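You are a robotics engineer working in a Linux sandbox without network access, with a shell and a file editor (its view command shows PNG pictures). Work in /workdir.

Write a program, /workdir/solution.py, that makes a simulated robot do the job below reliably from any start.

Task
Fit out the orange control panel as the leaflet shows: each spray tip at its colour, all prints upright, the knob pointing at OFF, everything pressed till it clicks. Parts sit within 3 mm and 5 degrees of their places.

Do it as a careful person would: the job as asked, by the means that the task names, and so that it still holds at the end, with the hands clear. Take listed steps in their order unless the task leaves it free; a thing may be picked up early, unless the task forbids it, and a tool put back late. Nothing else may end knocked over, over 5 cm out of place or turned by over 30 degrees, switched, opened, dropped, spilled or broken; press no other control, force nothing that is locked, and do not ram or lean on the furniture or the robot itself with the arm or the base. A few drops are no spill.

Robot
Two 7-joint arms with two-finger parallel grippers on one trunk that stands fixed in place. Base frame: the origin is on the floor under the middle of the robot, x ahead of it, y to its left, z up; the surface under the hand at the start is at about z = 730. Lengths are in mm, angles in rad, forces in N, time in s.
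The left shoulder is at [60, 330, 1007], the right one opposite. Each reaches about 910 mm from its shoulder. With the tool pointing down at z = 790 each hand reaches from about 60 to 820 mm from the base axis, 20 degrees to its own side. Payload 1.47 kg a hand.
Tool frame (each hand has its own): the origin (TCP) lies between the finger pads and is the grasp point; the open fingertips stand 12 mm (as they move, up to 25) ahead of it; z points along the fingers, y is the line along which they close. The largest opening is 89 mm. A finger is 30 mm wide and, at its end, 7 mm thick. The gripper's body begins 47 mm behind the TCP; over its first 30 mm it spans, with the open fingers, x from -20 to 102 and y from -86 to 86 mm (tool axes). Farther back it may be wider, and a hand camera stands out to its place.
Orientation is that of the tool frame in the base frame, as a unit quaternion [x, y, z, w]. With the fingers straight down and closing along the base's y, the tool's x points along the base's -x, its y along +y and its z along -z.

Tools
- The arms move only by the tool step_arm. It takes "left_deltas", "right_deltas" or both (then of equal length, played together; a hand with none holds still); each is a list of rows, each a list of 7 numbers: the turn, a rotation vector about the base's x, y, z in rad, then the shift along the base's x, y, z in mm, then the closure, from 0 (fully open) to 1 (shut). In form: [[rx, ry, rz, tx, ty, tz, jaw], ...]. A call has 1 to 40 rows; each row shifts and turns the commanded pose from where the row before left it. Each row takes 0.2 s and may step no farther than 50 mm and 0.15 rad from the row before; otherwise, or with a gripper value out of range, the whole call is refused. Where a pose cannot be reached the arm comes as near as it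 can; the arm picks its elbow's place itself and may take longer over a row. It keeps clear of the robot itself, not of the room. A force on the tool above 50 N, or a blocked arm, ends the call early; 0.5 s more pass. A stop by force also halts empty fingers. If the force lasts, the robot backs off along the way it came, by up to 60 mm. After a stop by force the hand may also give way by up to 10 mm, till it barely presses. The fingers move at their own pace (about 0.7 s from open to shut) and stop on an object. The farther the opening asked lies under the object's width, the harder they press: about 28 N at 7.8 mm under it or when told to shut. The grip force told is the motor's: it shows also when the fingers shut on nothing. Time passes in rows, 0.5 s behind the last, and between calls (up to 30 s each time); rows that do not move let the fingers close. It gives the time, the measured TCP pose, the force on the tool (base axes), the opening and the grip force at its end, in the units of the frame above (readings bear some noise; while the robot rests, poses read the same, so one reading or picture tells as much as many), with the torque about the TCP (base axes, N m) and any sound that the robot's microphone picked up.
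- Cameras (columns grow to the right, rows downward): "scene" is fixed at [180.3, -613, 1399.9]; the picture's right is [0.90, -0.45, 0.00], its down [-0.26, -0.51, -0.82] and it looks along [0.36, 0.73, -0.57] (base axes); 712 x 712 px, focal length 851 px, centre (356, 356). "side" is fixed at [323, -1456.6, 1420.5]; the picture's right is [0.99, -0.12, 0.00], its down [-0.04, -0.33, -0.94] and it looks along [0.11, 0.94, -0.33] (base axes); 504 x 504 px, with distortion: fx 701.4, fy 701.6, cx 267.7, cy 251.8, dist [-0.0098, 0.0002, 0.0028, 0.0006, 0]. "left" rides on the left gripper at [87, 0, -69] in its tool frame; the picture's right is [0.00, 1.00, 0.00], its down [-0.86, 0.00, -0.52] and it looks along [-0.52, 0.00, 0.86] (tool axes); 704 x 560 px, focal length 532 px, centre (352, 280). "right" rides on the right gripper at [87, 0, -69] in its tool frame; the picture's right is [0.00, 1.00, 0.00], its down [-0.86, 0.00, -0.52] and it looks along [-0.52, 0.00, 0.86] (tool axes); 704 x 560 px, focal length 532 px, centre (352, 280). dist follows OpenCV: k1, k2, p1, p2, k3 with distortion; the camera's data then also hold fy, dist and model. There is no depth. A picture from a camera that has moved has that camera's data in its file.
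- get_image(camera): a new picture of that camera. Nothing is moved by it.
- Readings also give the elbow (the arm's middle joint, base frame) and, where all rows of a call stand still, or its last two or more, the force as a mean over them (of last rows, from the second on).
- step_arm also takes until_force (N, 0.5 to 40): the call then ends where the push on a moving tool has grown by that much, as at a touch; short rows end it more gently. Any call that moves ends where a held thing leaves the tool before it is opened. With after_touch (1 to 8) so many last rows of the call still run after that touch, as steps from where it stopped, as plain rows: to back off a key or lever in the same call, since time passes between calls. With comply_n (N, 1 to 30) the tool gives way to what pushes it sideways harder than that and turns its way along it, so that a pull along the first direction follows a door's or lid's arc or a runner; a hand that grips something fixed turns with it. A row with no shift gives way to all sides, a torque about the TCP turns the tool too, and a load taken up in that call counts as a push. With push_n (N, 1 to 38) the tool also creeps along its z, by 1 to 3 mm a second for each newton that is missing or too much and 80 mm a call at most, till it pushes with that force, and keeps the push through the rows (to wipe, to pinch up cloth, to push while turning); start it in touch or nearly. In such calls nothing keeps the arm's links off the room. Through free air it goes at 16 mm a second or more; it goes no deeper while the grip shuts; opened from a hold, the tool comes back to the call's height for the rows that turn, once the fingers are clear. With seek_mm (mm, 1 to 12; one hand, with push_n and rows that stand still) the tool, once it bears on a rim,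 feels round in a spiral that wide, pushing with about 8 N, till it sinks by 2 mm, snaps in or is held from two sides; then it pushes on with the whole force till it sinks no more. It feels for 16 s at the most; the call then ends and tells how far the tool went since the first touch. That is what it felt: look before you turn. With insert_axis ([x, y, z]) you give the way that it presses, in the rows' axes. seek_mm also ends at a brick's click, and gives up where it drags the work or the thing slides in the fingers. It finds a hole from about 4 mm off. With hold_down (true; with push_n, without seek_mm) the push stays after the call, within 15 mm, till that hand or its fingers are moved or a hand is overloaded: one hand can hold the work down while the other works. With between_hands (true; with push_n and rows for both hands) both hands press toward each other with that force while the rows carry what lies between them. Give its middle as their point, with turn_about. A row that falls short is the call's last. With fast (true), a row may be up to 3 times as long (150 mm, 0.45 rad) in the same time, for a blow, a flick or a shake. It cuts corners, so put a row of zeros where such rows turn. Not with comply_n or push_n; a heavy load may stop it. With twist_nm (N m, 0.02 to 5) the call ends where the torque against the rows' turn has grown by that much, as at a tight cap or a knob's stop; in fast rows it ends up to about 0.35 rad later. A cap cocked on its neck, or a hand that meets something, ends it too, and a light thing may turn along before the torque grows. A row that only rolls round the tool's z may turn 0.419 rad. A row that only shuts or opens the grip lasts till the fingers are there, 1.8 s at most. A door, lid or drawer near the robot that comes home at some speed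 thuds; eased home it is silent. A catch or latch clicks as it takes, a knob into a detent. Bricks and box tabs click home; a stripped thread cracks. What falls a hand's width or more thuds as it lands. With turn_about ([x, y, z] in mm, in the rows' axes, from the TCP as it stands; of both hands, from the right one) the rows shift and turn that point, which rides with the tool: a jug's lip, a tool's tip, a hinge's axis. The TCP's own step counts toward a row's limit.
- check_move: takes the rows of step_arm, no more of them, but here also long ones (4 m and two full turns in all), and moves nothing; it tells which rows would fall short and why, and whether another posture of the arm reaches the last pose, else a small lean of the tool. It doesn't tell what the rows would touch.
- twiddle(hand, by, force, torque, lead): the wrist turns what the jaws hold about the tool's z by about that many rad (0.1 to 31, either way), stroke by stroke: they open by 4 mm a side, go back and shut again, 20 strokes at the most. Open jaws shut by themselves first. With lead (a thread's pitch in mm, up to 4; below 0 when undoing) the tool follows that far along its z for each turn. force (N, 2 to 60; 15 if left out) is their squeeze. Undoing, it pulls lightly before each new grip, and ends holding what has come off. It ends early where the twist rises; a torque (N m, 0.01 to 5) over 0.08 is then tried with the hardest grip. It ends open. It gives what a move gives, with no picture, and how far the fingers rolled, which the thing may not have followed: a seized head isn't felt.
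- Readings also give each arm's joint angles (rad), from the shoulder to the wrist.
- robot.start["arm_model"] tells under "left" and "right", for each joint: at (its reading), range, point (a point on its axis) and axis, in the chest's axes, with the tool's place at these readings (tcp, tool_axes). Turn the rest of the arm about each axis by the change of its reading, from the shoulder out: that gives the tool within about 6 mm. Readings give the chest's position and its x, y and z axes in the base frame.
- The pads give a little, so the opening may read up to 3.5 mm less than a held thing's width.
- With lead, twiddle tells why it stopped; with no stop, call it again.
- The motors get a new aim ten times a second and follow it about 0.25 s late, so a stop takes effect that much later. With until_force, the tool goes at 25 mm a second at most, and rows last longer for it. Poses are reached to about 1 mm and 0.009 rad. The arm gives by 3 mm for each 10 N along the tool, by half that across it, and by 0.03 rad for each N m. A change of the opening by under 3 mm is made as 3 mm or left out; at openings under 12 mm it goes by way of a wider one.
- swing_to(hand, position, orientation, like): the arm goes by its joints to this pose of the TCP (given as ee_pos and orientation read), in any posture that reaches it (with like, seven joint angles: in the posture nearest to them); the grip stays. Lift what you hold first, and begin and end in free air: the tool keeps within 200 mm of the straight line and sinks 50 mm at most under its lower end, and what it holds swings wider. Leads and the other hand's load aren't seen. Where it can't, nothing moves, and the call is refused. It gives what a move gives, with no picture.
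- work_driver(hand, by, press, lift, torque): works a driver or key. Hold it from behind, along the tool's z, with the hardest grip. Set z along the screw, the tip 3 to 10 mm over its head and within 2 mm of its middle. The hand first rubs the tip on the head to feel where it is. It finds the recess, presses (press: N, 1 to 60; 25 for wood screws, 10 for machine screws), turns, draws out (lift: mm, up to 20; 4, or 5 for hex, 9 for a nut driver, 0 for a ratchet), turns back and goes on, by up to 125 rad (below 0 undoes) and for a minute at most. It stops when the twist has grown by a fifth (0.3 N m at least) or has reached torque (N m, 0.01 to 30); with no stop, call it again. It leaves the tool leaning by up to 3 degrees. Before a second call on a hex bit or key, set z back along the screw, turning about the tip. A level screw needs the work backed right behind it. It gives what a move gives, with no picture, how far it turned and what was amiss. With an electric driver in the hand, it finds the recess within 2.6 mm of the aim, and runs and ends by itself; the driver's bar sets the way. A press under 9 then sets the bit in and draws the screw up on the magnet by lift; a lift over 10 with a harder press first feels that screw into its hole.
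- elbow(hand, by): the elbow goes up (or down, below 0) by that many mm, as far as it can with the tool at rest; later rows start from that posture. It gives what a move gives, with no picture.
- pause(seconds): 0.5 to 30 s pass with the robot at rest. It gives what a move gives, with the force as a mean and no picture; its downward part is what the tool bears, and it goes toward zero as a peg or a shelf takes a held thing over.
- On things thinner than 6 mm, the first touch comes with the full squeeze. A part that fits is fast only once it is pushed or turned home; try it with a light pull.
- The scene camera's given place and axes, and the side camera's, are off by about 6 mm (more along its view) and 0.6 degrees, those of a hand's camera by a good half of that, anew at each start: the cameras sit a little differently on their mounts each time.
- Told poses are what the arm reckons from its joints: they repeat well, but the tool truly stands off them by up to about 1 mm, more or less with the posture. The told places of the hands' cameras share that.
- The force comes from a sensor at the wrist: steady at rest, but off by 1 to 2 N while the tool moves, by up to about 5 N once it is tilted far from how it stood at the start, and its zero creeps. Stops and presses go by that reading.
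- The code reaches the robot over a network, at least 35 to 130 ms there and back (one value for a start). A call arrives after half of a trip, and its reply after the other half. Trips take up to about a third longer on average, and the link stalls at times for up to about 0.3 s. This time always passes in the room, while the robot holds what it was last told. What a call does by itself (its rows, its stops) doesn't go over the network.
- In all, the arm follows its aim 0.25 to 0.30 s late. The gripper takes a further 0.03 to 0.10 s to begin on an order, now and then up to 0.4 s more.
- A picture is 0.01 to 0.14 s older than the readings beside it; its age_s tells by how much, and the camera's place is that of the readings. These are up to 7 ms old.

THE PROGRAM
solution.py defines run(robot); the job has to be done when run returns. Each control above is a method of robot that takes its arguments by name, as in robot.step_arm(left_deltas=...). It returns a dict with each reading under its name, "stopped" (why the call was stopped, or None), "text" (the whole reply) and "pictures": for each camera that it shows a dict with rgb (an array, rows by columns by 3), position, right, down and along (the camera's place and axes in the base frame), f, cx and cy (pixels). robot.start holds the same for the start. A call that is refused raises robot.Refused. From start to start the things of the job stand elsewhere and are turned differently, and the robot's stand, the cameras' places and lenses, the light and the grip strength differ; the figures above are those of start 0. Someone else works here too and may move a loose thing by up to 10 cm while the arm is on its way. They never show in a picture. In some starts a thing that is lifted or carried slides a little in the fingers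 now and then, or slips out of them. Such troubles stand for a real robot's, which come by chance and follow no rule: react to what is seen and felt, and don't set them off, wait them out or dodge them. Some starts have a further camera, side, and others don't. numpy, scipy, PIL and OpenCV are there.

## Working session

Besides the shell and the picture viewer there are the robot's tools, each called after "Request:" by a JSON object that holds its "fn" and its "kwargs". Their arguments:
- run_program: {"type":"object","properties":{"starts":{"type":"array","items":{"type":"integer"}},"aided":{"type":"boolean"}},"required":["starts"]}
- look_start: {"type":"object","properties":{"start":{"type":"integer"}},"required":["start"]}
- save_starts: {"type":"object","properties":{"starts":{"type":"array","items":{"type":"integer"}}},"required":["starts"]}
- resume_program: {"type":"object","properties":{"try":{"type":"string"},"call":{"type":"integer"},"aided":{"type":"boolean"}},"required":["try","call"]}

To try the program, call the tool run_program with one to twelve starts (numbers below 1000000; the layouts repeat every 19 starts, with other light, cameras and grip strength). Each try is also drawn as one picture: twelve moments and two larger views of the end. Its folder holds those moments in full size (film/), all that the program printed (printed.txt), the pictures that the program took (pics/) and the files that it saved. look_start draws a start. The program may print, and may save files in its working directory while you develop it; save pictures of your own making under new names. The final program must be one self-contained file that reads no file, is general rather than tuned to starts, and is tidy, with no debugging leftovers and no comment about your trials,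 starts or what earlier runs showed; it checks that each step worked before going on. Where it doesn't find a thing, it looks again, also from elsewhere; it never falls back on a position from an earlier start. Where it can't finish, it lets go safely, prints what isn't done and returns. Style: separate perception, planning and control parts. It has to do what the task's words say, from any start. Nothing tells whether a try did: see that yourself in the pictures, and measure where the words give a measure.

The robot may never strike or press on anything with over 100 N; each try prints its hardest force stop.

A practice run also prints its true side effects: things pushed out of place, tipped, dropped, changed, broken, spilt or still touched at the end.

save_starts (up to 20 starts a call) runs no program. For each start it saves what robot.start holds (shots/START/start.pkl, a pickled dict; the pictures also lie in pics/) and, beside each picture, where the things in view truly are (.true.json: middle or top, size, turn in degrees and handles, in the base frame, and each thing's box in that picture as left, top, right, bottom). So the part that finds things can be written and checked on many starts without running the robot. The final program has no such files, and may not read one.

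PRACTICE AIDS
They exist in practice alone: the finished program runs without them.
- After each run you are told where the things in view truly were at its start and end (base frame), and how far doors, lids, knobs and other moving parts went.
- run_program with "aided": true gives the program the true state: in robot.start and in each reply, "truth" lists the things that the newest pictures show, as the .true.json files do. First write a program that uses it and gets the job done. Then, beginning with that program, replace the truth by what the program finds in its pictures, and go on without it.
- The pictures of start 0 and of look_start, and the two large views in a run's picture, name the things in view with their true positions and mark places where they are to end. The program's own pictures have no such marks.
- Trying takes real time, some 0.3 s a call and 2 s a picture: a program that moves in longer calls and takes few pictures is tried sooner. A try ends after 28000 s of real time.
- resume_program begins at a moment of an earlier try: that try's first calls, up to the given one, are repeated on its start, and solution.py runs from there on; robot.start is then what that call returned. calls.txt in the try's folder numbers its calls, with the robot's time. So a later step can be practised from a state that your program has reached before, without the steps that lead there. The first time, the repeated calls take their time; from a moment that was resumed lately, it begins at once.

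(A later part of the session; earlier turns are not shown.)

```bash
cd /workdir; cat src/30_views.py src/32_calib.py src/33_mosaic.py src/34_search.py
```

```text
# =============================================================================
# Perception
# =============================================================================


def sample(image, pixels):
    """Interpolated values of an image at an array of pixel positions."""
    grid = np.float32(pixels).reshape(len(pixels), -1, 2) - 0.5
    values = cv2.remap(image, grid[..., 0], grid[..., 1], cv2.INTER_LINEAR, borderMode=cv2.BORDER_REPLICATE)
    return values.reshape(pixels.shape[:-1] + image.shape[2:])


def soft_step(value, width):
    return 0.5 + 0.5 * np.tanh(value / width)


def tones_of(rgb):
    """Lightness and two colour differences, all on a log scale."""
    red, green, blue = np.moveaxis(np.log(rgb + 8), -1, 0)
    return np.stack([(red + green + blue) / 3, red - green, green - blue], -1)


@dataclass
class Camera:
    """What has been learnt about a hand camera: its place on the hand, and the tint that it gives the grey table."""
    mount: np.ndarray = field(default_factory=CAMERA_MOUNT.copy)
    tint: np.ndarray = field(default_factory=lambda: np.zeros(3, np.float32))


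class View:
    """One picture of a hand camera, with the pose that it was taken from."""

    HUES = {"red": (6, 17, 0.55), "orange": (39, 14, 0.7), "wood": (57, 14, 0.3), "yellow": (80, 14, 0.6),
            "green": (138, 25, 0.35), "blue": (-116, 25, 0.3), "display": (111, 25, 0.09)}

    def __init__(self, picture, tool, opening, camera):
        self.tool, self.opening, self.camera = tool, opening, camera
        self.focal, self.centre = picture["f"], np.array([picture["cx"], picture["cy"]])
        self.rgb = cv2.GaussianBlur(np.float32(picture["rgb"]), (0, 0), 0.7)
        self.size = np.array(self.rgb.shape[1::-1])
        self.free = self.beside_fingers(opening)

    @property
    def pose(self):
        return self.tool @ self.camera.mount

    def pixels_of(self, local):
        return self.centre + self.focal * local[..., :2] / np.maximum(local[..., 2:], 1.0)

    def project(self, points):
        return self.pixels_of(carry(inverse(self.pose), points))

    def rays(self, pixels):
        return unit(np.c_[(pixels - self.centre) / self.focal, np.ones(len(pixels))]) @ self.pose[:3, :3].T

    def beside_fingers(self, opening):
        free = np.ones(self.rgb.shape[:2], np.uint8)
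        half, tip = opening / 2, fingertip_reach(opening)
        for side in (1, -1):
            for ys, zs in (((half - 1, half + 8), (tip - 40, tip + 1)), ((half, half + 15), (tip - 40, tip - 12)),
                           ((half, half + 35), (tip - 70, tip - 34))):
                corners = np.array(list(itertools.product((-17, 17), np.multiply(ys, side), zs)))
                outline = cv2.convexHull(np.int32(self.pixels_of(carry(inverse(self.camera.mount), corners))))
                cv2.fillConvexPoly(free, outline, 0)
        return free > 0

    def without(self, things, margin=3):
        """The same view with some things, each a (shape, pose), blanked out."""
        covered = np.zeros(self.free.shape, np.uint8)
        for shape, pose in things:
            points = carry(pose, shape.rim_points)
            if carry(inverse(self.pose), points)[:, 2].min() > 20:
                cv2.fillConvexPoly(covered, cv2.convexHull(np.int32(self.project(points))), 1)
        view = copy.copy(self)
        view.free = self.free & (cv2.dilate(covered, np.ones((2 * margin + 1,) * 2, np.uint8)) == 0)
        return view

    @cached_property
    def tones(self):
        return tones_of(self.rgb) - self.camera.tint

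    @cached_property
    def lightness(self):
        """Lightness against that of the table round about, which takes out soft shadows."""
        small = self.tones[5::10, 5::10]
        grey = self.free[5::10, 5::10] & (np.hypot(small[..., 1], small[..., 2]) < 0.07)
        grey |= not grey.any()
        nearest = ndimage.distance_transform_edt(~grey, return_distances=False, return_indices=True)
        span = int(np.clip(11 * self.focal / (self.pose[2, 3] - TABLE_Z), 13, 41)) | 1
        table = ndimage.median_filter(small[..., 0][tuple(nearest)], span, mode="reflect")
        return self.tones[..., 0] - cv2.resize(cv2.GaussianBlur(table, (0, 0), 1.5), tuple(self.size))

    @cached_property
    def colours(self):
        """How well each pixel goes with each of the COLOURS, from 0 to 255."""
        first, second = self.tones[..., 1], self.tones[..., 2]
        hue, strength = np.arctan2(second, first), np.hypot(first, second)
        maps = {name: np.exp(-(wrap(hue - np.radians(mid)) / np.radians(width)) ** 4) * soft_step(strength - least, least / 3)
                for name, (mid, width, least) in self.HUES.items()}
        maps["display"] *= soft_step(0.4 - strength, 0.1)
        maps["steel"] = soft_step(0.35 - strength, 0.15)
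        maps["black"] = soft_step(-0.42 - self.lightness, 0.22) * soft_step(0.45 - strength, 0.2)
        maps["white"] = soft_step(self.lightness - 0.22, 0.2) * soft_step(0.24 - strength, 0.08)
        maps["table"] = soft_step(0.11 - strength, 0.04) * (1 - maps["black"]) * (1 - maps["white"])
        maps["any"] = 1 - np.maximum(maps["orange"], maps["wood"])
        return np.uint8(255 * np.array([maps[name] for name in COLOURS]))

    @cached_property
    def grain(self):
        """Edge strength (0 to 1) times the cosine and sine of twice the edge's direction."""
        scale = 8 * (self.rgb.mean(2, keepdims=True) + 25)
        across, down = (cv2.Sobel(self.rgb, cv2.CV_32F, *order) / scale for order in ((1, 0), (0, 1)))
        xx, yy, xy = (cv2.GaussianBlur(part.sum(2), (0, 0), 0.8) for part in (across ** 2, down ** 2, across * down))
        return np.dstack([xx - yy, 2 * xy]) / (xx + yy + 0.06 ** 2)[..., None]

    def shows(self, pixels, border=3):
        inside = ((pixels > border) & (pixels < self.size - border)).all(-1)
        column, row = np.moveaxis(np.clip(pixels, 0, self.size - 1).astype(int), -1, 0)
        return inside & self.free[row, column]

    def edges_of(self, shape, pose):
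        """A shape's edges in this picture: (points in its frame, pixels, normals in the picture)."""
        points, tangents = shape.edges(carry(inverse(pose), self.pose[:3, 3]))
        pixels = self.project(carry(pose, points))
        ahead = unit(self.project(carry(pose, points + 0.1 * tangents)) - pixels)
        shown = self.shows(pixels)
        return points[shown], pixels[shown], ahead[shown, ::-1] * (1, -1)

    def nearest_edges(self, pixels, normals, reach):
        """How far along each normal the picture's edge lies, and how clear it is (0 to 1)."""
        steps = np.arange(-np.ceil(reach) - 1.5, np.ceil(reach) + 1.6, 0.5)
        line = pixels[:, None] + steps[:, None] * normals[:, None]
        sideways = normals[:, None, ::-1] * (1, -1)
        profile = sum(sample(self.rgb, line + k * sideways) for k in (-1, 0, 1)) / 3
        slope = np.linalg.norm(profile[:, 4:] - profile[:, :-4], axis=2) / 2
        slope /= profile.mean((1, 2))[:, None] + 25
        before, here, after = slope[:, :-2], slope[:, 1:-1], slope[:, 2:]
        places = steps[3:-3]
        merit = np.sqrt(here) * ((here >= before) & (here > after)) * np.exp(-0.7 * (places / reach) ** 2)
        best = np.arange(len(pixels)), merit.argmax(1)
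        bend = np.minimum(before[best] - 2 * here[best] + after[best], -1e-9)
        offsets = places[best[1]] + np.clip(0.25 * (before[best] - after[best]) / bend, -0.25, 0.25)
        clear = here[best] ** 2 / (here[best] ** 2 + 0.06 ** 2)
        return offsets, clear * (merit[best] > 0) * self.shows(pixels + offsets[:, None] * normals)


def nudged(pose, twist):
    """The pose, shifted and turned about its own origin along its parent's axes."""
    return frame(Rotation.from_rotvec(twist[3:]).as_matrix() @ pose[:3, :3], pose[:3, 3] + twist[:3])


def twist_between(start, end):
    return np.r_[end[:3, 3] - start[:3, 3], turn_between(start, end)]


@dataclass
class Fit:
    """A fitted pose, the share of its edges that the pictures bear out, and how firmly they fix it."""
    pose: np.ndarray
    support: float
    count: int
    information: np.ndarray


def edge_equations(shape, pose, view, reach):
    """Per edge point: its shift in the picture for a twist of the shape, the shift wanted, and a weight."""
    points, pixels, normals = view.edges_of(shape, pose)
    if not len(points):
        return np.zeros((0, 8))
    offsets, clear = view.nearest_edges(pixels, normals, reach)
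    world = carry(pose, points)
    local = carry(inverse(view.pose), world)
    slopes = np.c_[normals, -(normals * local[:, :2]).sum(1) / local[:, 2]] * view.focal / local[:, 2:]
    slopes = slopes @ view.pose[:3, :3].T
    return np.c_[slopes, np.cross(world - pose[:3, 3], slopes), offsets, clear]


def fit_edges(shape, pose, views, freedom, reaches=(4, 3, 2, 1.5), axes=np.eye(3)):
    """The pose near the given one that lays the shape's edges on those in the views.

    `freedom` holds how far the shifts along the three axes and the turns about them may plausibly be off.
    """
    both = np.kron(np.eye(2), axes)
    guess, prior = pose, both @ np.diag(1 / np.square(freedom)) @ both.T
    for reach in reaches:
        table = np.vstack([edge_equations(shape, pose, view, reach) for view in views])
        slopes, offsets, clear = table[:, :6], table[:, 6], table[:, 7]
        twist = np.zeros(6)
        for scale in np.geomspace(reach, max(0.5, reach / 5), 5):
            misses = offsets - slopes @ twist
            weights = clear / (1 + (misses / scale) ** 2) ** 2
            information = slopes.T @ (slopes * weights[:, None])
            twist = np.linalg.solve(information + prior,
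                                    slopes.T @ (weights * offsets) + prior @ twist_between(pose, guess))
        pose = nudged(pose, twist)
    support = (clear * np.exp(-0.5 * misses ** 2)).sum() / max(len(clear), 1)
    return Fit(pose, float(support), len(clear), information)


def calibrate_mount(sightings, panel):
    """The camera's true place on its hand, from fits of the panel in views with different turns.

    A sighting is (view, fit). Returns the mount and the panel's pose.
    """
    spreads = np.array([2.5, 2.5, 6, 0.007, 0.007, 0.007, 5, 5, 0.6, 1e-4, 1e-4, 0.03])
    level = frame(turn(z=heading(panel))[:3, :3], (*panel[:2, 3], TABLE_Z + PANEL_HEIGHT))
    seen = []
    for view, fit in sightings:
        lever = np.eye(6)
        lever[:3, 3:] = np.cross(np.eye(3), fit.pose[:3, 3] - view.tool[:3, 3]).T
        scatter = np.linalg.inv(fit.information / 2 + 1e-6 * np.eye(6))
        scatter += lever @ np.diag([0.3 ** 2] * 3 + [0.001 ** 2] * 3) @ lever.T
        seen.append((view.tool, inverse(view.pose) @ fit.pose, np.linalg.cholesky(np.linalg.inv(scatter)).T))

    def unpack(x):
        return CAMERA_MOUNT @ nudged(np.eye(4), (x * spreads)[:6]), nudged(level, (x * spreads)[6:])

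    def misses(x):
        mount, pose = unpack(x)
        return np.concatenate([x] + [weight @ twist_between(pose, tool @ mount @ local) for tool, local, weight in seen])

    return unpack(least_squares(misses, np.zeros(12), loss="soft_l1", f_scale=2.0).x)


def learn_tint(camera, views):
    """Most of what the views show of the bench is bare grey table."""
    points = MAP_POINTS[::3, ::3].reshape(-1, 3)
    points = points[(points[:, 0] < 720) & (points[:, 1] < 450)]
    tones = []
    for view in views:
        pixels = view.project(points)
        tones.append(tones_of(sample(view.rgb, pixels[None])[0, view.shows(pixels)]))
    tints = np.vstack(tones)[:, 1:]
    tint = np.median(tints[np.abs(tints).max(1) < 0.35], 0)
    camera.tint[1:] = np.median(tints[np.linalg.norm(tints - tint, axis=1) < 0.08], 0)


MAP_STEP = 2.0
MAP_X, MAP_Y = np.arange(220, 920, MAP_STEP), np.arange(-440, 680, MAP_STEP)
MAP_POINTS = np.stack(np.meshgrid(MAP_X, MAP_Y, [TABLE_Z], indexing="ij"), -1)[:, :, 0]


def top_view(views, layer, height=0.0):
    """A map of the bench at a height, averaged from each view's layer; steep views count most."""
    points = MAP_POINTS + (0, 0, height)
    total, weights = 0.0, 1e-6
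    for view in views:
        pixels = view.project(points)
        weight = view.shows(pixels) * unit(view.pose[:3, 3] - points)[..., 2] ** 6
        total = total + (sample(np.float32(layer(view)), pixels).T * weight.T).T
        weights = weights + weight
    return (total.T / weights.T).T


def colour_layer(name):
    return lambda view: view.colours[COLOURS.index(name)] / 255


def grid_of(radius, step):
    """Level shifts that fill a circle."""
    marks = np.arange(-np.floor(radius / step), np.floor(radius / step) + 1) * step
    points = np.stack(np.meshgrid(marks, marks, [0.0]), -1).reshape(-1, 3)
    return points[np.linalg.norm(points, axis=1) <= radius + 1e-6]


def likeness(shape, pose, view, shifts):
    """For each shift of the pose: how well the picture bears out the shape's edges and colours, from 0 to 1."""
    _, pixels, normals = view.edges_of(shape, pose)
    if len(pixels) < 20:
        return np.zeros(len(shifts))
    moves = (view.project(pose[:3, 3] + shifts) - view.project(pose[:3, 3]))[:, None]
    low, high = pixels.min(0), pixels.max(0)
    few = slice(None, None, len(pixels) // 150 + 1)
    doubled = np.c_[normals[few, 0] ** 2 - normals[few, 1] ** 2, 2 * normals[few].prod(1)]
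    edges = (sample(view.grain, pixels[few] + moves) * doubled).sum(-1).clip(0).mean(1)

    cells = np.stack(np.meshgrid(*np.linspace(1.15 * low - 0.15 * high, 1.15 * high - 0.15 * low, 26).T), -1)
    local = inverse(pose)
    colours = shape.cast(carry(local, view.pose[:3, 3]), view.rays(cells.reshape(-1, 2)) @ local[:3, :3].T)[1]
    colours, shown = colours.reshape(cells.shape[:2]), view.shows(cells)

    def agreement(colour, where):
        column, row = np.moveaxis(np.clip(cells[where & shown] + moves, 0, view.size - 1).astype(int), -1, 0)
        return view.colours[colour, row, column].mean(1) / 255 if column.size else np.full(len(shifts), 0.5)

    inside = [agreement(colour, colours == colour) for colour in range(len(COLOURS)) if (colours == colour).sum() >= 5]
    near, nearby = (cv2.dilate(np.uint8(colours >= 0), np.ones((k, k), np.uint8)) > 0 for k in (3, 7))
    around = 1 - (shape.head.colour != "steel") * agreement(COLOURS.index(shape.head.colour), nearby & ~near)
    return edges * np.exp(np.mean(np.log(np.array(inside or [0.0]) + 0.03), 0)) * np.sqrt(around)


def views_on(views, point, radius, most=3):
    """The views that show a ball best: whole, near and from above."""
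    def merit(view):
        way = view.pose[:3, 3] - point
        ring = view.project(point) + circle(0, 0, radius * view.focal / np.linalg.norm(way))[::6]
        return view.shows(ring).mean() ** 6 * unit(way)[2] ** 2 / np.linalg.norm(way) * (way @ view.pose[:3, 2] < 0)
    ranked = sorted(views, key=merit, reverse=True)
    return [view for view in ranked[:most] if merit(view) > max(0.3 * merit(ranked[0]), 1e-4)]


@dataclass(eq=False)
class Sighting:
    kind: Kind
    pose: np.ndarray
    score: float


def best_fit(shape, guesses, views, reach, freedom):
    """The best of the guessed poses, each moved by up to `reach`, fitted to the edges: (pose, score)."""
    shifts = grid_of(reach, np.clip(reach / 6, 0.8, 1.5))
    found = []
    for guess in guesses:
        scores = sum(likeness(shape, guess, view, shifts) for view in views)
        found.append((scores.max(), moved(guess, shifts[scores.argmax()])))
    fitted = []
    for _, pose in sorted(found, key=lambda entry: -entry[0])[:3]:
        pose = fit_edges(shape, pose, views, freedom, (3, 2, 1.5)).pose
        fitted.append((pose, float(np.mean([likeness(shape, pose, view, grid_of(0.7, 0.7)).max() for view in views]))))
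    return max(fitted, key=lambda entry: entry[1])


def best_oblong(share, size, rim, yaws):
    """Where on a map an oblong has most of the share inside it and least in the rim round it: (response, pose)."""
    marks = np.arange(-np.ceil(max(size) / 2 / MAP_STEP) - 15, np.ceil(max(size) / 2 / MAP_STEP) + 16) * MAP_STEP
    offsets = np.stack(np.meshgrid(marks, marks, [0], indexing="ij"), -1)[:, :, 0]
    best = (-np.inf, np.eye(4))
    for yaw in np.radians(yaws):
        beyond = (np.abs(carry(turn(z=-yaw), offsets)[..., :2]) - np.divide(size, 2)).max(-1)
        inside, outside = soft_step(-beyond, 1.0), np.abs(beyond - 6) < 6
        kernel = inside / inside.sum() - rim * outside / outside.sum()
        response = cv2.filter2D(np.float32(share), -1, np.float32(kernel), borderType=cv2.BORDER_CONSTANT)
        if response.max() > best[0]:
            best = (response.max(), moved(turn(z=yaw), MAP_POINTS[np.unravel_index(response.argmax(), response.shape)]))
    return best


def find_slab(shape, views):
    """A large oblong thing of one colour, such as the panel or the rack: (pose, score)."""
    share = top_view(views, colour_layer(shape.head.colour), -shape.low)
    rough = best_oblong(share, shape.head.width, 0.5, range(0, 180, 2))[1] @ shift(z=-shape.low)
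    guesses = [rough @ shift(x=slide) @ turn(z=flip + yaw)
               for flip in (0, np.pi) for yaw in np.radians((-1.5, 0, 1.5)) for slide in (-16, 0, 16)]
    fits = [best_fit(shape, guesses, [view], 10, (5, 5, 0.5, 0.003, 0.003, 0.03))
            for view in views_on(views, rough[:3, 3], 60)]
    return max(fits, key=lambda entry: entry[1], default=(rough, 0.0))


def find_wall(views):
    """The y of the wall at the left, whose foot is a long straight edge on the table; None if there is none."""
    tones = top_view(views, lambda view: np.dstack([view.lightness, 3 * view.tones[..., 1:]]))
    seen = top_view(views, lambda view: view.free) > 0.5
    steps = np.linalg.norm(tones[:, 4:] - tones[:, :-4], axis=2) * (seen[:, 4:] & seen[:, :-4])
    line = np.median(steps[(MAP_X > 280) & (MAP_X < 680)], 0) * (MAP_Y[2:-2] > 420)
    return MAP_Y[2:-2][np.argmax(line > 0.8 * line.max())] if line.max() > 0.08 else None


def find_leaflets(views):
    """Poses of the middles of the leaflets' feet, where the table gives way to paper; x points behind them."""
    paper = ndimage.uniform_filter1d(top_view(views, colour_layer("white")), 3, axis=0)
    seen = top_view(views, lambda view: view.free) > 0.5
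    rise = (np.roll(paper, -2, 0) - np.roll(paper, 2, 0) - 0.3) * seen * ((MAP_X > 600) & (MAP_X < 900))[:, None]
    leaflets = []
    for _ in range(3):
        response, pose = best_oblong(rise, (MAP_STEP, LEAFLET_WIDTH), 0, np.arange(-15, 15.1, 0.5))
        if response < 0.06:
            break
        leaflets.append(pose)
        rise[np.abs(carry(inverse(pose), MAP_POINTS)[..., 1]) < LEAFLET_WIDTH / 2] = -0.3
    return leaflets


def cue_spots(kind, views, allowed, most):
    """Places on the map where the kind's telltale colour stands out."""
    colour, height, radius = kind.cue
    share = np.float32(top_view(views, colour_layer(colour), carry(kind.usual_rests[0], (0, 0, height))[2]))
    inner, outer = (cv2.GaussianBlur(share, (0, 0), factor * radius / MAP_STEP) for factor in (0.55, 1.6))
    response = (inner - outer) * allowed
    peaks = np.argwhere((response == ndimage.maximum_filter(response, 9)) & (response > 0.04))
    return [MAP_POINTS[tuple(peak)] for peak in sorted(peaks, key=lambda peak: -response[tuple(peak)])[:most]]


def guesses_at(kind, rests, spot):
    """Poses of the kind, in each rest and heading, that put its telltale colour over the spot."""
    poses = []
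    for rest in rests:
        any_turn = abs(rest[2, 2]) > 0.99 and kind.shape.head.is_round and kind is not KNOB
        for yaw in [0.0] if any_turn else np.arange(0, 2 * np.pi, np.pi / 12):
            pose = turn(z=yaw) @ rest
            poses.append(moved(pose, spot - carry(pose, (0, 0, kind.cue[1])) * (1, 1, 0)))
    return poses


ON_TABLE, LEANING = (3, 3, 0.3, 0.01, 0.01, 0.15), (3, 3, 2, 0.15, 0.15, 0.15)


def sight_at(kind, guesses, views, reach):
    centre = carry(guesses[0], (0, 0, kind.cue[1]))
    chosen = views_on(views, centre, kind.shape.radius + 6)
    return Sighting(kind, *best_fit(kind.shape, guesses, chosen, reach, ON_TABLE)) if chosen else None


def find_parts(kinds, views, allowed, rack):
    """Every likely sighting of the kinds, best first, none two in one place."""
    sightings = []
    for kind in kinds:
        for spot in cue_spots(kind, views, allowed, 14 if kind.cue[0] == "black" else 4):
            sightings.append(sight_at(kind, guesses_at(kind, kind.usual_rests, spot), views, 6))
        if rack is not None and kind in TIPS.values():
            sightings += [sight_at(kind, [rack @ shift(*hole, -RACK_DEPTH - kind.shape.low)], views, 3) for hole in RACK_HOLES]
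    kept = []
    for sighting in sorted(filter(None, sightings), key=lambda entry: -entry.score):
        if all(np.linalg.norm(middle_of(sighting) - middle_of(other)) > 17 for other in kept):
            kept.append(sighting)
    return kept


def middle_of(thing):
    shape = thing.kind.shape
    return carry(thing.pose, (0, 0, (shape.low + shape.high) / 2))
```

```bash
cd /workdir; cat src/35_prints.py src/36_close.py src/38_bench.py src/40_kinematics.py src/45_room.py
```

```text
def print_turn(kind, pose, views):
    """How far the part's print is turned about its axis from where the pose has it."""
    is_round = kind.shape.head.is_round
    turns = np.radians(np.arange(0, 360, 0.5) if is_round else [0, 180])
    spins = Rotation.from_rotvec(np.outer(turns, UP)).as_matrix()
    contrast = np.zeros(len(turns))
    for view, strokes in itertools.product(views, kind.marks):
        ends = np.array([pair for stroke in strokes for pair in zip(stroke[:-1], stroke[1:])], float)
        lengths = np.linalg.norm(ends[:, 1] - ends[:, 0], axis=1)
        points = np.vstack([np.linspace(a, b, int(2 * n) + 1) for (a, b), n in zip(ends, lengths)])
        normals = np.repeat(unit(ends[:, 1] - ends[:, 0])[:, ::-1] * (1, -1), (2 * lengths).astype(int) + 1, 0)
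        flanks = points + np.array([0, -1, 1])[:, None, None] * (1.6 if is_round else 1.0) * normals
        flanks = np.dstack([flanks, np.full(flanks.shape[:2], kind.shape.high)])
        found = []
        for slip in grid_of(0.0 if is_round else 1.6, 0.4):
            pixels = view.project(carry(pose, np.einsum("tij,fpj->tfpi", spins, flanks + slip)))
            light = np.log(sample(view.rgb, pixels)[..., 1] + 25)
            ridge = (kind.ink * (light[:, :1] - light[:, 1:])).min(1)
            found.append((np.tanh(ridge / 0.3) * view.shows(pixels[:, 0])).mean(1))
        contrast += np.max(found, 0)
    best = turns[contrast.argmax()]
    off = wrap(turns - best)
    weights = (contrast - 0.5 * contrast.max()).clip(1e-9) * (np.abs(off) < 0.2)
    return best + off @ weights / weights.sum()


def read_labels(panel, views):
    """The colour of the label at each tip's hole."""
    shares = np.zeros((len(LABELS), len(TIP_COLOURS)))
    for row, label in zip(shares, LABELS):
        points = carry(panel, np.array([*label, 0]) + grid_of(3, 1) * (4, 0.8, 0))
        for view in views_on(views, points.mean(0), 20):
            pixels = view.project(points)
            row += [sample(view.colours[COLOURS.index(name)], pixels[None]).mean() for name in TIP_COLOURS]
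    return [TIP_COLOURS[k] for k in linear_sum_assignment(shares, maximize=True)[1]]


class Clutter:
    """Whatever else stands on the bench: the space through which no view shows the bare table."""

    LAYERS = np.arange(2.0, 100.0, 4.0)
    TALLEST = 70.0

    def __init__(self, views, known, open_table):
        bare, other = (np.zeros((len(self.LAYERS), *open_table.shape), np.uint8) for _ in range(2))
        for view in views:
            pixels = view.project(MAP_POINTS)
            seen = view.without(known, margin=6).shows(pixels) & open_table
            table, tape = (sample(view.colours[COLOURS.index(name)], pixels) > 100 for name in ("table", "yellow"))
            is_bare = (table & (np.abs(sample(view.lightness, pixels)) < 0.22)) | ndimage.binary_dilation(tape)
            is_bare = ndimage.binary_opening(is_bare | ~seen, iterations=2, border_value=1)
            eye = view.pose[:3, 3]
            for layer, height in enumerate(self.LAYERS[self.LAYERS < self.TALLEST]):
                shrink = 1 - height / (eye[2] - TABLE_Z)
                warp = np.c_[shrink * np.eye(2), (1 - shrink) * (eye - MAP_POINTS[0, 0])[1::-1] / MAP_STEP]
                for votes, where in ((bare, seen & is_bare), (other, seen & ~is_bare)):
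                    votes[layer] += cv2.warpAffine(np.uint8(where), warp, where.shape[::-1], flags=cv2.INTER_NEAREST)
        filled = np.logical_and.accumulate(other > 4 * bare, 0)
        filled &= ndimage.binary_opening(filled[3], np.ones((3, 3)))
        filled |= ndimage.binary_closing(filled, np.ones((1, 9, 9)))
        filled[0, 0, 0] = True
        self.gaps = np.float32(ndimage.distance_transform_edt(~filled, (4.0, MAP_STEP, MAP_STEP))) - 1

    def distance(self, points):
        cells = (points - MAP_POINTS[0, 0] - (0, 0, self.LAYERS[0])) / (MAP_STEP, MAP_STEP, 4.0)
        return ndimage.map_coordinates(self.gaps, np.moveaxis(cells, -1, 0)[[2, 0, 1]], order=1, mode="nearest")


def find_panel(bench, view, held=()):
    """The panel's pose in a close view that has it about where it was, and how well the picture bears that out."""
    view = view.without([*held, *[(part.kind.shape, part.pose) for part in bench.loose]])
    fit = fit_edges(Assembly(bench.fitted_panel()), bench.panel, [view], (3, 3, 0.2, 0.001, 0.001, 0.015), (7, 5, 3, 2, 1.5))
    return fit.pose, fit.support * (fit.count > 60)


def sight_closely(part, views):
    """A closer sighting of a part near its last known pose, with its print read."""
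    kind = part.kind
    upright = part.pose[2, 2] > 0.9
    turns = 24 if kind is KNOB and upright else 2 if kind is METER else 1
    guesses = [part.pose @ turn(z=2 * np.pi * k / turns) for k in range(turns)]
    pose, score = best_fit(kind.shape, guesses, views, 5, ON_TABLE)
    leaning, better = best_fit(kind.shape, [pose], views, 1, LEANING)
    if better > 1.15 * score:
        pose, score = leaning, better
    if kind.marks and upright:
        pose = pose @ turn(z=print_turn(kind, pose, views))
    return Sighting(kind, pose, score)


def sight_in_hand(kind, held, view):
    """The part's pose in the tool frame, starting from what it was thought to be. It slides only along the pads."""
    pose = view.tool @ held
    closing = view.tool[:3, 1]
    axes = np.stack([unit(np.cross(closing, pose[:3, 2])), closing, pose[:3, 2]], 1)
    spin = 0.1 if kind is KNOB else 0.01
    shape = Squashed(kind.shape, (view.opening + 0.3) / kind.shape.head.width[0]) if kind.is_soft else kind.shape
    fit = fit_edges(shape, pose, [view], (1.5, 0.3, 0.4, 0.005, 0.03, spin), (6, 4, 3, 2, 1.5), axes)
    if kind is GAUGE:
        fit.pose = fit.pose @ turn(z=print_turn(kind, fit.pose, [view]))
    return inverse(view.tool) @ fit.pose, fit.support


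@dataclass(eq=False)
class Seat:
    """A part's place on the panel: its pose there, whether the part is in it, and whether it has clicked."""
    kind: Kind
    local: np.ndarray
    filled: bool = False
    home: bool = False


def leaflet_steps(label_colours):
    """The seats, in the leaflet's steps."""
    def seats(*kinds):
        return [Seat(kind, shift(*SEATS[kind.name])) for kind in kinds]
    return [[Seat(GROMMET, shift(*hole)) for hole in TIP_HOLES], seats(METER, GAUGE), seats(ROCKER, INDICATOR), seats(KNOB),
            [Seat(TIPS[colour], shift(*hole, GROMMET.shape.high)) for colour, hole in zip(label_colours, TIP_HOLES)]]


@dataclass
class Bench:
    """What is known of the bench."""
    room: object
    panel: np.ndarray = None
    rack: np.ndarray = None
    clutter: Clutter = None
    loose: list = field(default_factory=list)
    seats: list = field(default_factory=list)

    def fitted_panel(self, but=None):
        """The panel with what is on it, as (shape, pose in its frame)."""
        pieces = [(seat.kind.shape, seat.local) for seat in self.seats if seat.filled and seat is not but]
        bare_shaft = not any(shape is KNOB.shape for shape, _ in pieces)
        return [(PANEL, np.eye(4)), *pieces] + [(SHAFT, shift(*SEATS["knob"]))] * bare_shaft

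    def things(self, but=None):
        """Everything known but one part or seat, as (shape, pose)."""
        things = [(shape, self.panel @ local) for shape, local in self.fitted_panel(but)]
        things += [(RACK, self.rack)] * (self.rack is not None)
        return things + [(part.kind.shape, part.pose) for part in self.loose if part is not but]

    def solids(self, but=None):
        return [solid for thing in self.things(but) for solid in solids_of(*thing)]


# =============================================================================
# Planning
# =============================================================================


def box_points(xs, ys, zs, spacing):
    """Points on the surface of a box."""
    axes = [np.linspace(a, b, max(2, int(np.ceil(abs(b - a) / spacing)) + 1)) for a, b in (xs, ys, zs)]
    grid = np.stack(np.meshgrid(*axes, indexing="ij"), -1)
    skin = np.ones(grid.shape[:3], bool)
    skin[1:-1, 1:-1, 1:-1] = False
    return grid[skin]


@cache
def gripper_points(opening):
    """Outline of a hand in its tool frame: (points on the fingers, points on the rest)."""
    half, tip = opening / 2, fingertip_reach(opening)
    finger = np.vstack([box_points((-15, 15), (half, half + 7), (tip - 36, tip), 5),
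                        box_points((-10, 10), (half + 13, half + 13.5), (tip - 36, tip - 13), 6)])
    linkage = np.vstack([box_points((-15, 15), (half, half + 20), (tip - 48, tip - 35), 11),
                         box_points((-10, 10), (half + 20, half + 32), (tip - 62, tip - 48), 12),
                         box_points((-10, 10), (half + 32, half + 44), (tip - 85, tip - 62), 12)])
    mirror = np.array([1, -1, 1])
    rest = np.vstack([linkage, linkage * mirror,
                      box_points((-28, 28), (-54, 54), (-95, -45), 18),
                      box_points((-38, 38), (-54, 54), (-180, -95), 28),
                      box_points((-60, -30), (-24, 24), (-118, -76), 15),
                      carry(CAMERA_MOUNT, box_points((-16, 16), (-15, 15), (-29, 1), 15)),
                      np.linspace((38, 0, -125), (80, 0, -95), 4)])
    return np.vstack([finger, finger * mirror]), rest


class Kinematics:
    """One arm's joints, from the model that the robot reports."""

    LIMIT_MARGIN = np.array([0.3, 0.2, 0.3, 0.33, 0.4, 0.2, 0.42])
    SWIVELS = (0.0, 0.35, -0.35, 0.75, -0.75)

    def __init__(self, model, chest):
        self.zero = np.array(model["at"], float)
        self.limits = np.array(model["range"], float)
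        self.points = np.array(model["point"], float) + chest
        self.axes = unit(model["axis"])
        self.skews = np.array([np.cross(np.eye(3), axis) for axis in self.axes])
        self.tool = frame(Rotation.from_matrix(np.array(model["tool_axes"]).T).as_matrix(),
                          np.array(model["tcp"]) + chest)
        self.shoulder = self.points[0]

    def forward(self, q):
        """Tool poses, joint points and joint axes for rows of joint angles."""
        rot = np.tile(np.eye(3), (len(q), 1, 1))
        offset = np.zeros((len(q), 3))
        points, axes = [], []
        for i, skew in enumerate(self.skews):
            points.append(rot @ self.points[i] + offset)
            axes.append(rot @ self.axes[i])
            angle = (q[:, i] - self.zero[i])[:, None, None]
            rot = rot @ (np.eye(3) + np.sin(angle) * skew + (1 - np.cos(angle)) * (skew @ skew))
            offset = points[-1] - rot @ self.points[i]
        poses = np.tile(np.eye(4), (len(q), 1, 1))
        poses[:, :3, :3] = rot @ self.tool[:3, :3]
        poses[:, :3, 3] = rot @ self.tool[:3, 3] + offset
        return poses, np.stack(points, 1), np.stack(axes, 1)

    def solve(self, poses, seeds, rounds=16, keep_swivel=True):
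        """Joint angles near the seeds, and whether each is usable. The third joint sets the elbow's swivel."""
        q = np.array(seeds, float)
        for _ in range(rounds):
            now, points, axes = self.forward(q)
            spin = Rotation.from_matrix(poses[:, :3, :3] @ now[:, :3, :3].transpose(0, 2, 1)).as_rotvec()
            error = np.hstack([(poses[:, :3, 3] - now[:, :3, 3]) / 300, spin])
            if np.abs(error).max() < 2e-4:
                break
            jac = np.concatenate([np.cross(axes, now[:, None, :3, 3] - points) / 300, axes], 2)
            jac[:, 2] *= not keep_swivel
            step = jac @ np.linalg.solve(jac.transpose(0, 2, 1) @ jac + 4e-4 * np.eye(6), error[..., None])
            step = step[..., 0]
            q += step * np.minimum(1, 0.4 / np.abs(step).max(1, keepdims=True).clip(1e-9))
            q[:, 6] = wrap(q[:, 6])
        slack = np.minimum(q - self.limits[:, 0], self.limits[:, 1] - q)
        stretch = np.linalg.norm(points[:, 4] - self.shoulder, axis=1)
        return q, (np.abs(error).max(1) < 2e-3) & (slack > self.LIMIT_MARGIN).all(1) & (stretch < 638)

    def seeds(self, poses, swivel):
        """Elbow-up starting guesses."""
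        q = np.tile([0, 0.3, swivel, 1.7, 0, 1.0, 0], (len(poses), 1)).astype(float)
        wrist = poses[:, :3, 3] - 247 * poses[:, :3, 2] - self.shoulder
        q[:, 0] = np.arctan2(wrist[:, 1], wrist[:, 0]) * np.sign(self.axes[0, 2]) - swivel
        now, _, axes = self.forward(q)
        spin = Rotation.from_matrix(poses[:, :3, :3] @ now[:, :3, :3].transpose(0, 2, 1)).as_quat()
        q[:, 6] = wrap(2 * np.arctan2(spin[:, 2], spin[:, 3]) * np.sign(axes[:, 6, 2]))
        return q

    def balls(self, q):
        """Spheres that enclose the arm from the elbow to the flange: (centres, radii)."""
        poses, points, axes = self.forward(q)
        elbow, wrist, flange = points[:, 3], points[:, 4], poses[:, :3, 3] - 170 * poses[:, :3, 2]
        knuckle = poses[:, :3, 3] - 247 * poses[:, :3, 2]
        near, far = (2 * elbow + wrist) / 3, (elbow + 2 * wrist) / 3
        centres = [elbow - 30 * axes[:, 3], elbow + 65 * axes[:, 3], near + 25 * axes[:, 3],
                   far + 35 * axes[:, 5], wrist + 60 * axes[:, 5], wrist,
                   (wrist + knuckle) / 2, knuckle, (knuckle + flange) / 2, flange]
        return np.stack(centres, 1), np.array([80, 75, 90, 85, 62, 62, 60, 55, 52, 48.0])


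@dataclass
class Solid:
    """A box, or a cylinder along z, centred on its pose."""
    pose: np.ndarray
    half: tuple
    is_round: bool = False

    def distance(self, points):
        local = (points - self.pose[:3, 3]) @ self.pose[:3, :3]
        if self.is_round:
            out = np.stack([np.hypot(local[..., 0], local[..., 1]) - self.half[0],
                            np.abs(local[..., 2]) - self.half[2]], -1)
        else:
            out = np.abs(local) - self.half
        return np.linalg.norm(np.maximum(out, 0), axis=-1) + np.minimum(out.max(-1), 0)


@dataclass
class Room:
    """The wall at the left and the leaflets at the back. Until they are seen, they are taken to be close."""
    wall_y: float = 490.0
    leaflets: list = field(default_factory=lambda: [shift(710, y, TABLE_Z) for y in (-400, 0, 400)])

    def distance(self, points):
        nearest = self.wall_y - points[..., 1]
        for leaflet in self.leaflets:
            x, y, z = np.moveaxis(carry(inverse(leaflet), points), -1, 0)
            ahead = z * np.sin(LEAFLET_LEAN) - x * np.cos(LEAFLET_LEAN)
            beside, above = np.abs(y) - LEAFLET_WIDTH / 2 - 5, z - LEAFLET_HEIGHT
            nearest = np.minimum(nearest, np.maximum.reduce([ahead, beside, above]))
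        return nearest


def spread(poses, points):
    """The points of a frame at each of several poses."""
    return np.einsum("nij,pj->npi", poses[:, :3, :3], points) + poses[:, None, :3, 3]


def clearance(points, solids, within):
    """For each row of points, the least distance to any of the solids, up to `within`."""
    least = np.full(points.shape[:2], float(within))
    low = points[..., 2] < TABLE_Z + Clutter.TALLEST + within
    if low.any():
        points = points[low]
        centre = points.mean(0)
        extent = np.linalg.norm(points - centre, axis=1).max() + within
        for solid in solids:
            if solid.distance(centre[None])[0] < extent:
                least[low] = np.minimum(least[low], solid.distance(points))
    return least.min(1)


class ArmPlanner:
    """Postures and joint-space routes of one arm that keep off the room and the other arm."""

    ARM_MARGIN = 12.0
    WANTED_GAPS = (6, 25, 115, 20, 30)
    HAND = np.vstack(gripper_points(FULL_OPENING))[::5]

    def __init__(self, kinematics, room):
        self.kin = kinematics
        self.room = room
        side = np.sign(kinematics.shoulder[1])
        self.rest_pose = shift(340, 300 if side > 0 else -400, 1050) @ turn(z=-1.3 * side) @ TOOL_DOWN
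        self.rest_posture = self.kin.solve(self.rest_pose[None], self.kin.seeds(self.rest_pose[None], 0.0))[0][0]
        self.parked_arm = None

    def arm_room(self, q):
        centres, radii = self.kin.balls(q)
        return (np.minimum(self.room.distance(centres), centres[..., 2] - TABLE_Z - 45) - radii).min(1)

    def strain(self, q):
        """A cost for postures that are swivelled, stretched or close to the room."""
        return 0.15 * np.abs(q[:, 2]) + 0.3 * (1.0 - q[:, 3]).clip(0) + 0.3 * (1 - self.arm_room(q) / 50).clip(0)

    def postures(self, poses, leads=()):
        """The best posture for each pose, and whether it holds also at the pose's leads (shifted poses)."""
        poses = np.asarray(poses, float).reshape(-1, 4, 4)
        best, found = np.zeros((len(poses), 7)), np.zeros(len(poses), bool)
        knuckle = poses[:, :3, 3] - 247 * poses[:, :3, 2]
        open_ = np.linalg.norm(knuckle - self.kin.shoulder, axis=1) < 715
        for swivel in self.kin.SWIVELS:
            rows = np.flatnonzero(open_ & ~found)
            if not len(rows):
                break
            q, good = self.kin.solve(poses[rows], self.kin.seeds(poses[rows], swivel))
            good &= self.arm_room(q) > self.ARM_MARGIN
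            if self.parked_arm and good.any():
                good[good] = (self.gaps(q[good], self.parked_arm)[:, 3:] > self.WANTED_GAPS[3:]).all(1)
            for lead in leads:
                if good.any():
                    there, fine = self.kin.solve(lead[rows[good]], q[good], rounds=10)
                    smooth = np.abs(there - q[good]).max(1) < 0.9
                    good[good] = fine & smooth & (self.arm_room(there) > self.ARM_MARGIN)
            best[rows[good]], found[rows[good]] = q[good], True
        return best, found

    def gaps(self, q, other):
        """For rows of joint angles: how far arm and hand keep off the room, the table and the other arm."""
        hand = spread(self.kin.forward(q)[0], self.HAND)
        centres, radii = self.kin.balls(q)
        apart = np.linalg.norm(centres[:, :, None] - other[0], axis=-1) - radii[:, None] - other[1]
        hand_apart = np.linalg.norm(hand[:, :, None] - other[0], axis=-1) - other[1]
        return np.stack([self.arm_room(q), self.room.distance(hand).min(1), hand[..., 2].min(1) - TABLE_Z,
                         apart.min((1, 2)), hand_apart.min((1, 2))], 1)

    def straightened(self, start, end, legs):
        """Postures from start to end whose tool keeps near the straight line, or None."""
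        guesses = np.linspace(start, end, legs + 1)
        poses = self.kin.forward(guesses)[0]
        for pose, share in zip(poses[1:-1], np.arange(1, legs) / legs):
            wanted = poses[0] * (1 - share) + poses[-1] * share
            pose[:3, :3] = swing_onto(pose[:3, 2], wanted[:3, 2]) @ pose[:3, :3]
            pose[:3, 3] = wanted[:3, 3]
        q, good = self.kin.solve(poses[1:-1], guesses[1:-1], keep_swivel=False)
        return [*q, end] if good.all() else None

    def route(self, start, end, other):
        """Postures to swing through from start to end, or None. `other` is the other arm as (centres, radii)."""
        wanted = np.minimum(self.WANTED_GAPS, self.gaps(np.array([start, end]), other).min(0) - 4)

        def free(a, b):
            return (self.gaps(np.linspace(a, b, 25), other) >= wanted).all()

        if free(start, end):
            return [end]
        for legs in (2, 4):
            stops = self.straightened(start, end, legs)
            if stops and all(free(a, b) for a, b in zip([start] + stops, stops)):
                return stops
        ends = self.kin.forward(np.array([start, end]))[0][:, :3, 3]
        spots = [(min(p[0], 520), np.clip(p[1], -400, self.room.wall_y - 220), 1000) for p in (ends.mean(0), *ends)]
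        q, found = self.postures([moved(turn(z=yaw) @ TOOL_DOWN, spot) for spot in spots + [self.rest_pose[:3, 3]]
                                  for yaw in np.arange(-3, 3.1, 0.75)])
        q = sorted(q[found], key=lambda via: np.abs(via - start).max() + np.abs(via - end).max())
        firsts, lasts = [via for via in q if free(start, via)], [via for via in q if free(via, end)]
        for first, last in sorted(itertools.product(firsts, lasts), key=lambda pair: np.abs(pair[0] - pair[1]).max()):
            if first is last:
                return [first, end]
            if free(first, last):
                return [first, last, end]
        return None

    def outline(self, q):
        """The whole arm as (centres, radii), for the other arm to avoid."""
        centres, radii = self.kin.balls(q[None])
        hand = carry(self.kin.forward(q[None])[0][0], [(20, 0, -100), (0, 0, -20)])
        return np.vstack([centres[0], hand]), np.r_[radii, 100, 70]


def viewing_poses(target, distance, slants, yaws):
    """Tool poses whose camera looks at the target, slanted from the vertical by each of the slants."""
    camera_ahead = CAMERA_MOUNT @ shift(z=distance)
    lean = np.arctan2(-CAMERA_MOUNT[0, 2], CAMERA_MOUNT[2, 2])
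    poses = []
    for slant, yaw in itertools.product(slants, yaws):
        tool = turn(z=yaw) @ turn(y=lean - slant) @ TOOL_DOWN
        poses.append(moved(tool, np.asarray(target, float) - (tool @ camera_ahead)[:3, 3]))
    return np.array(poses)
```

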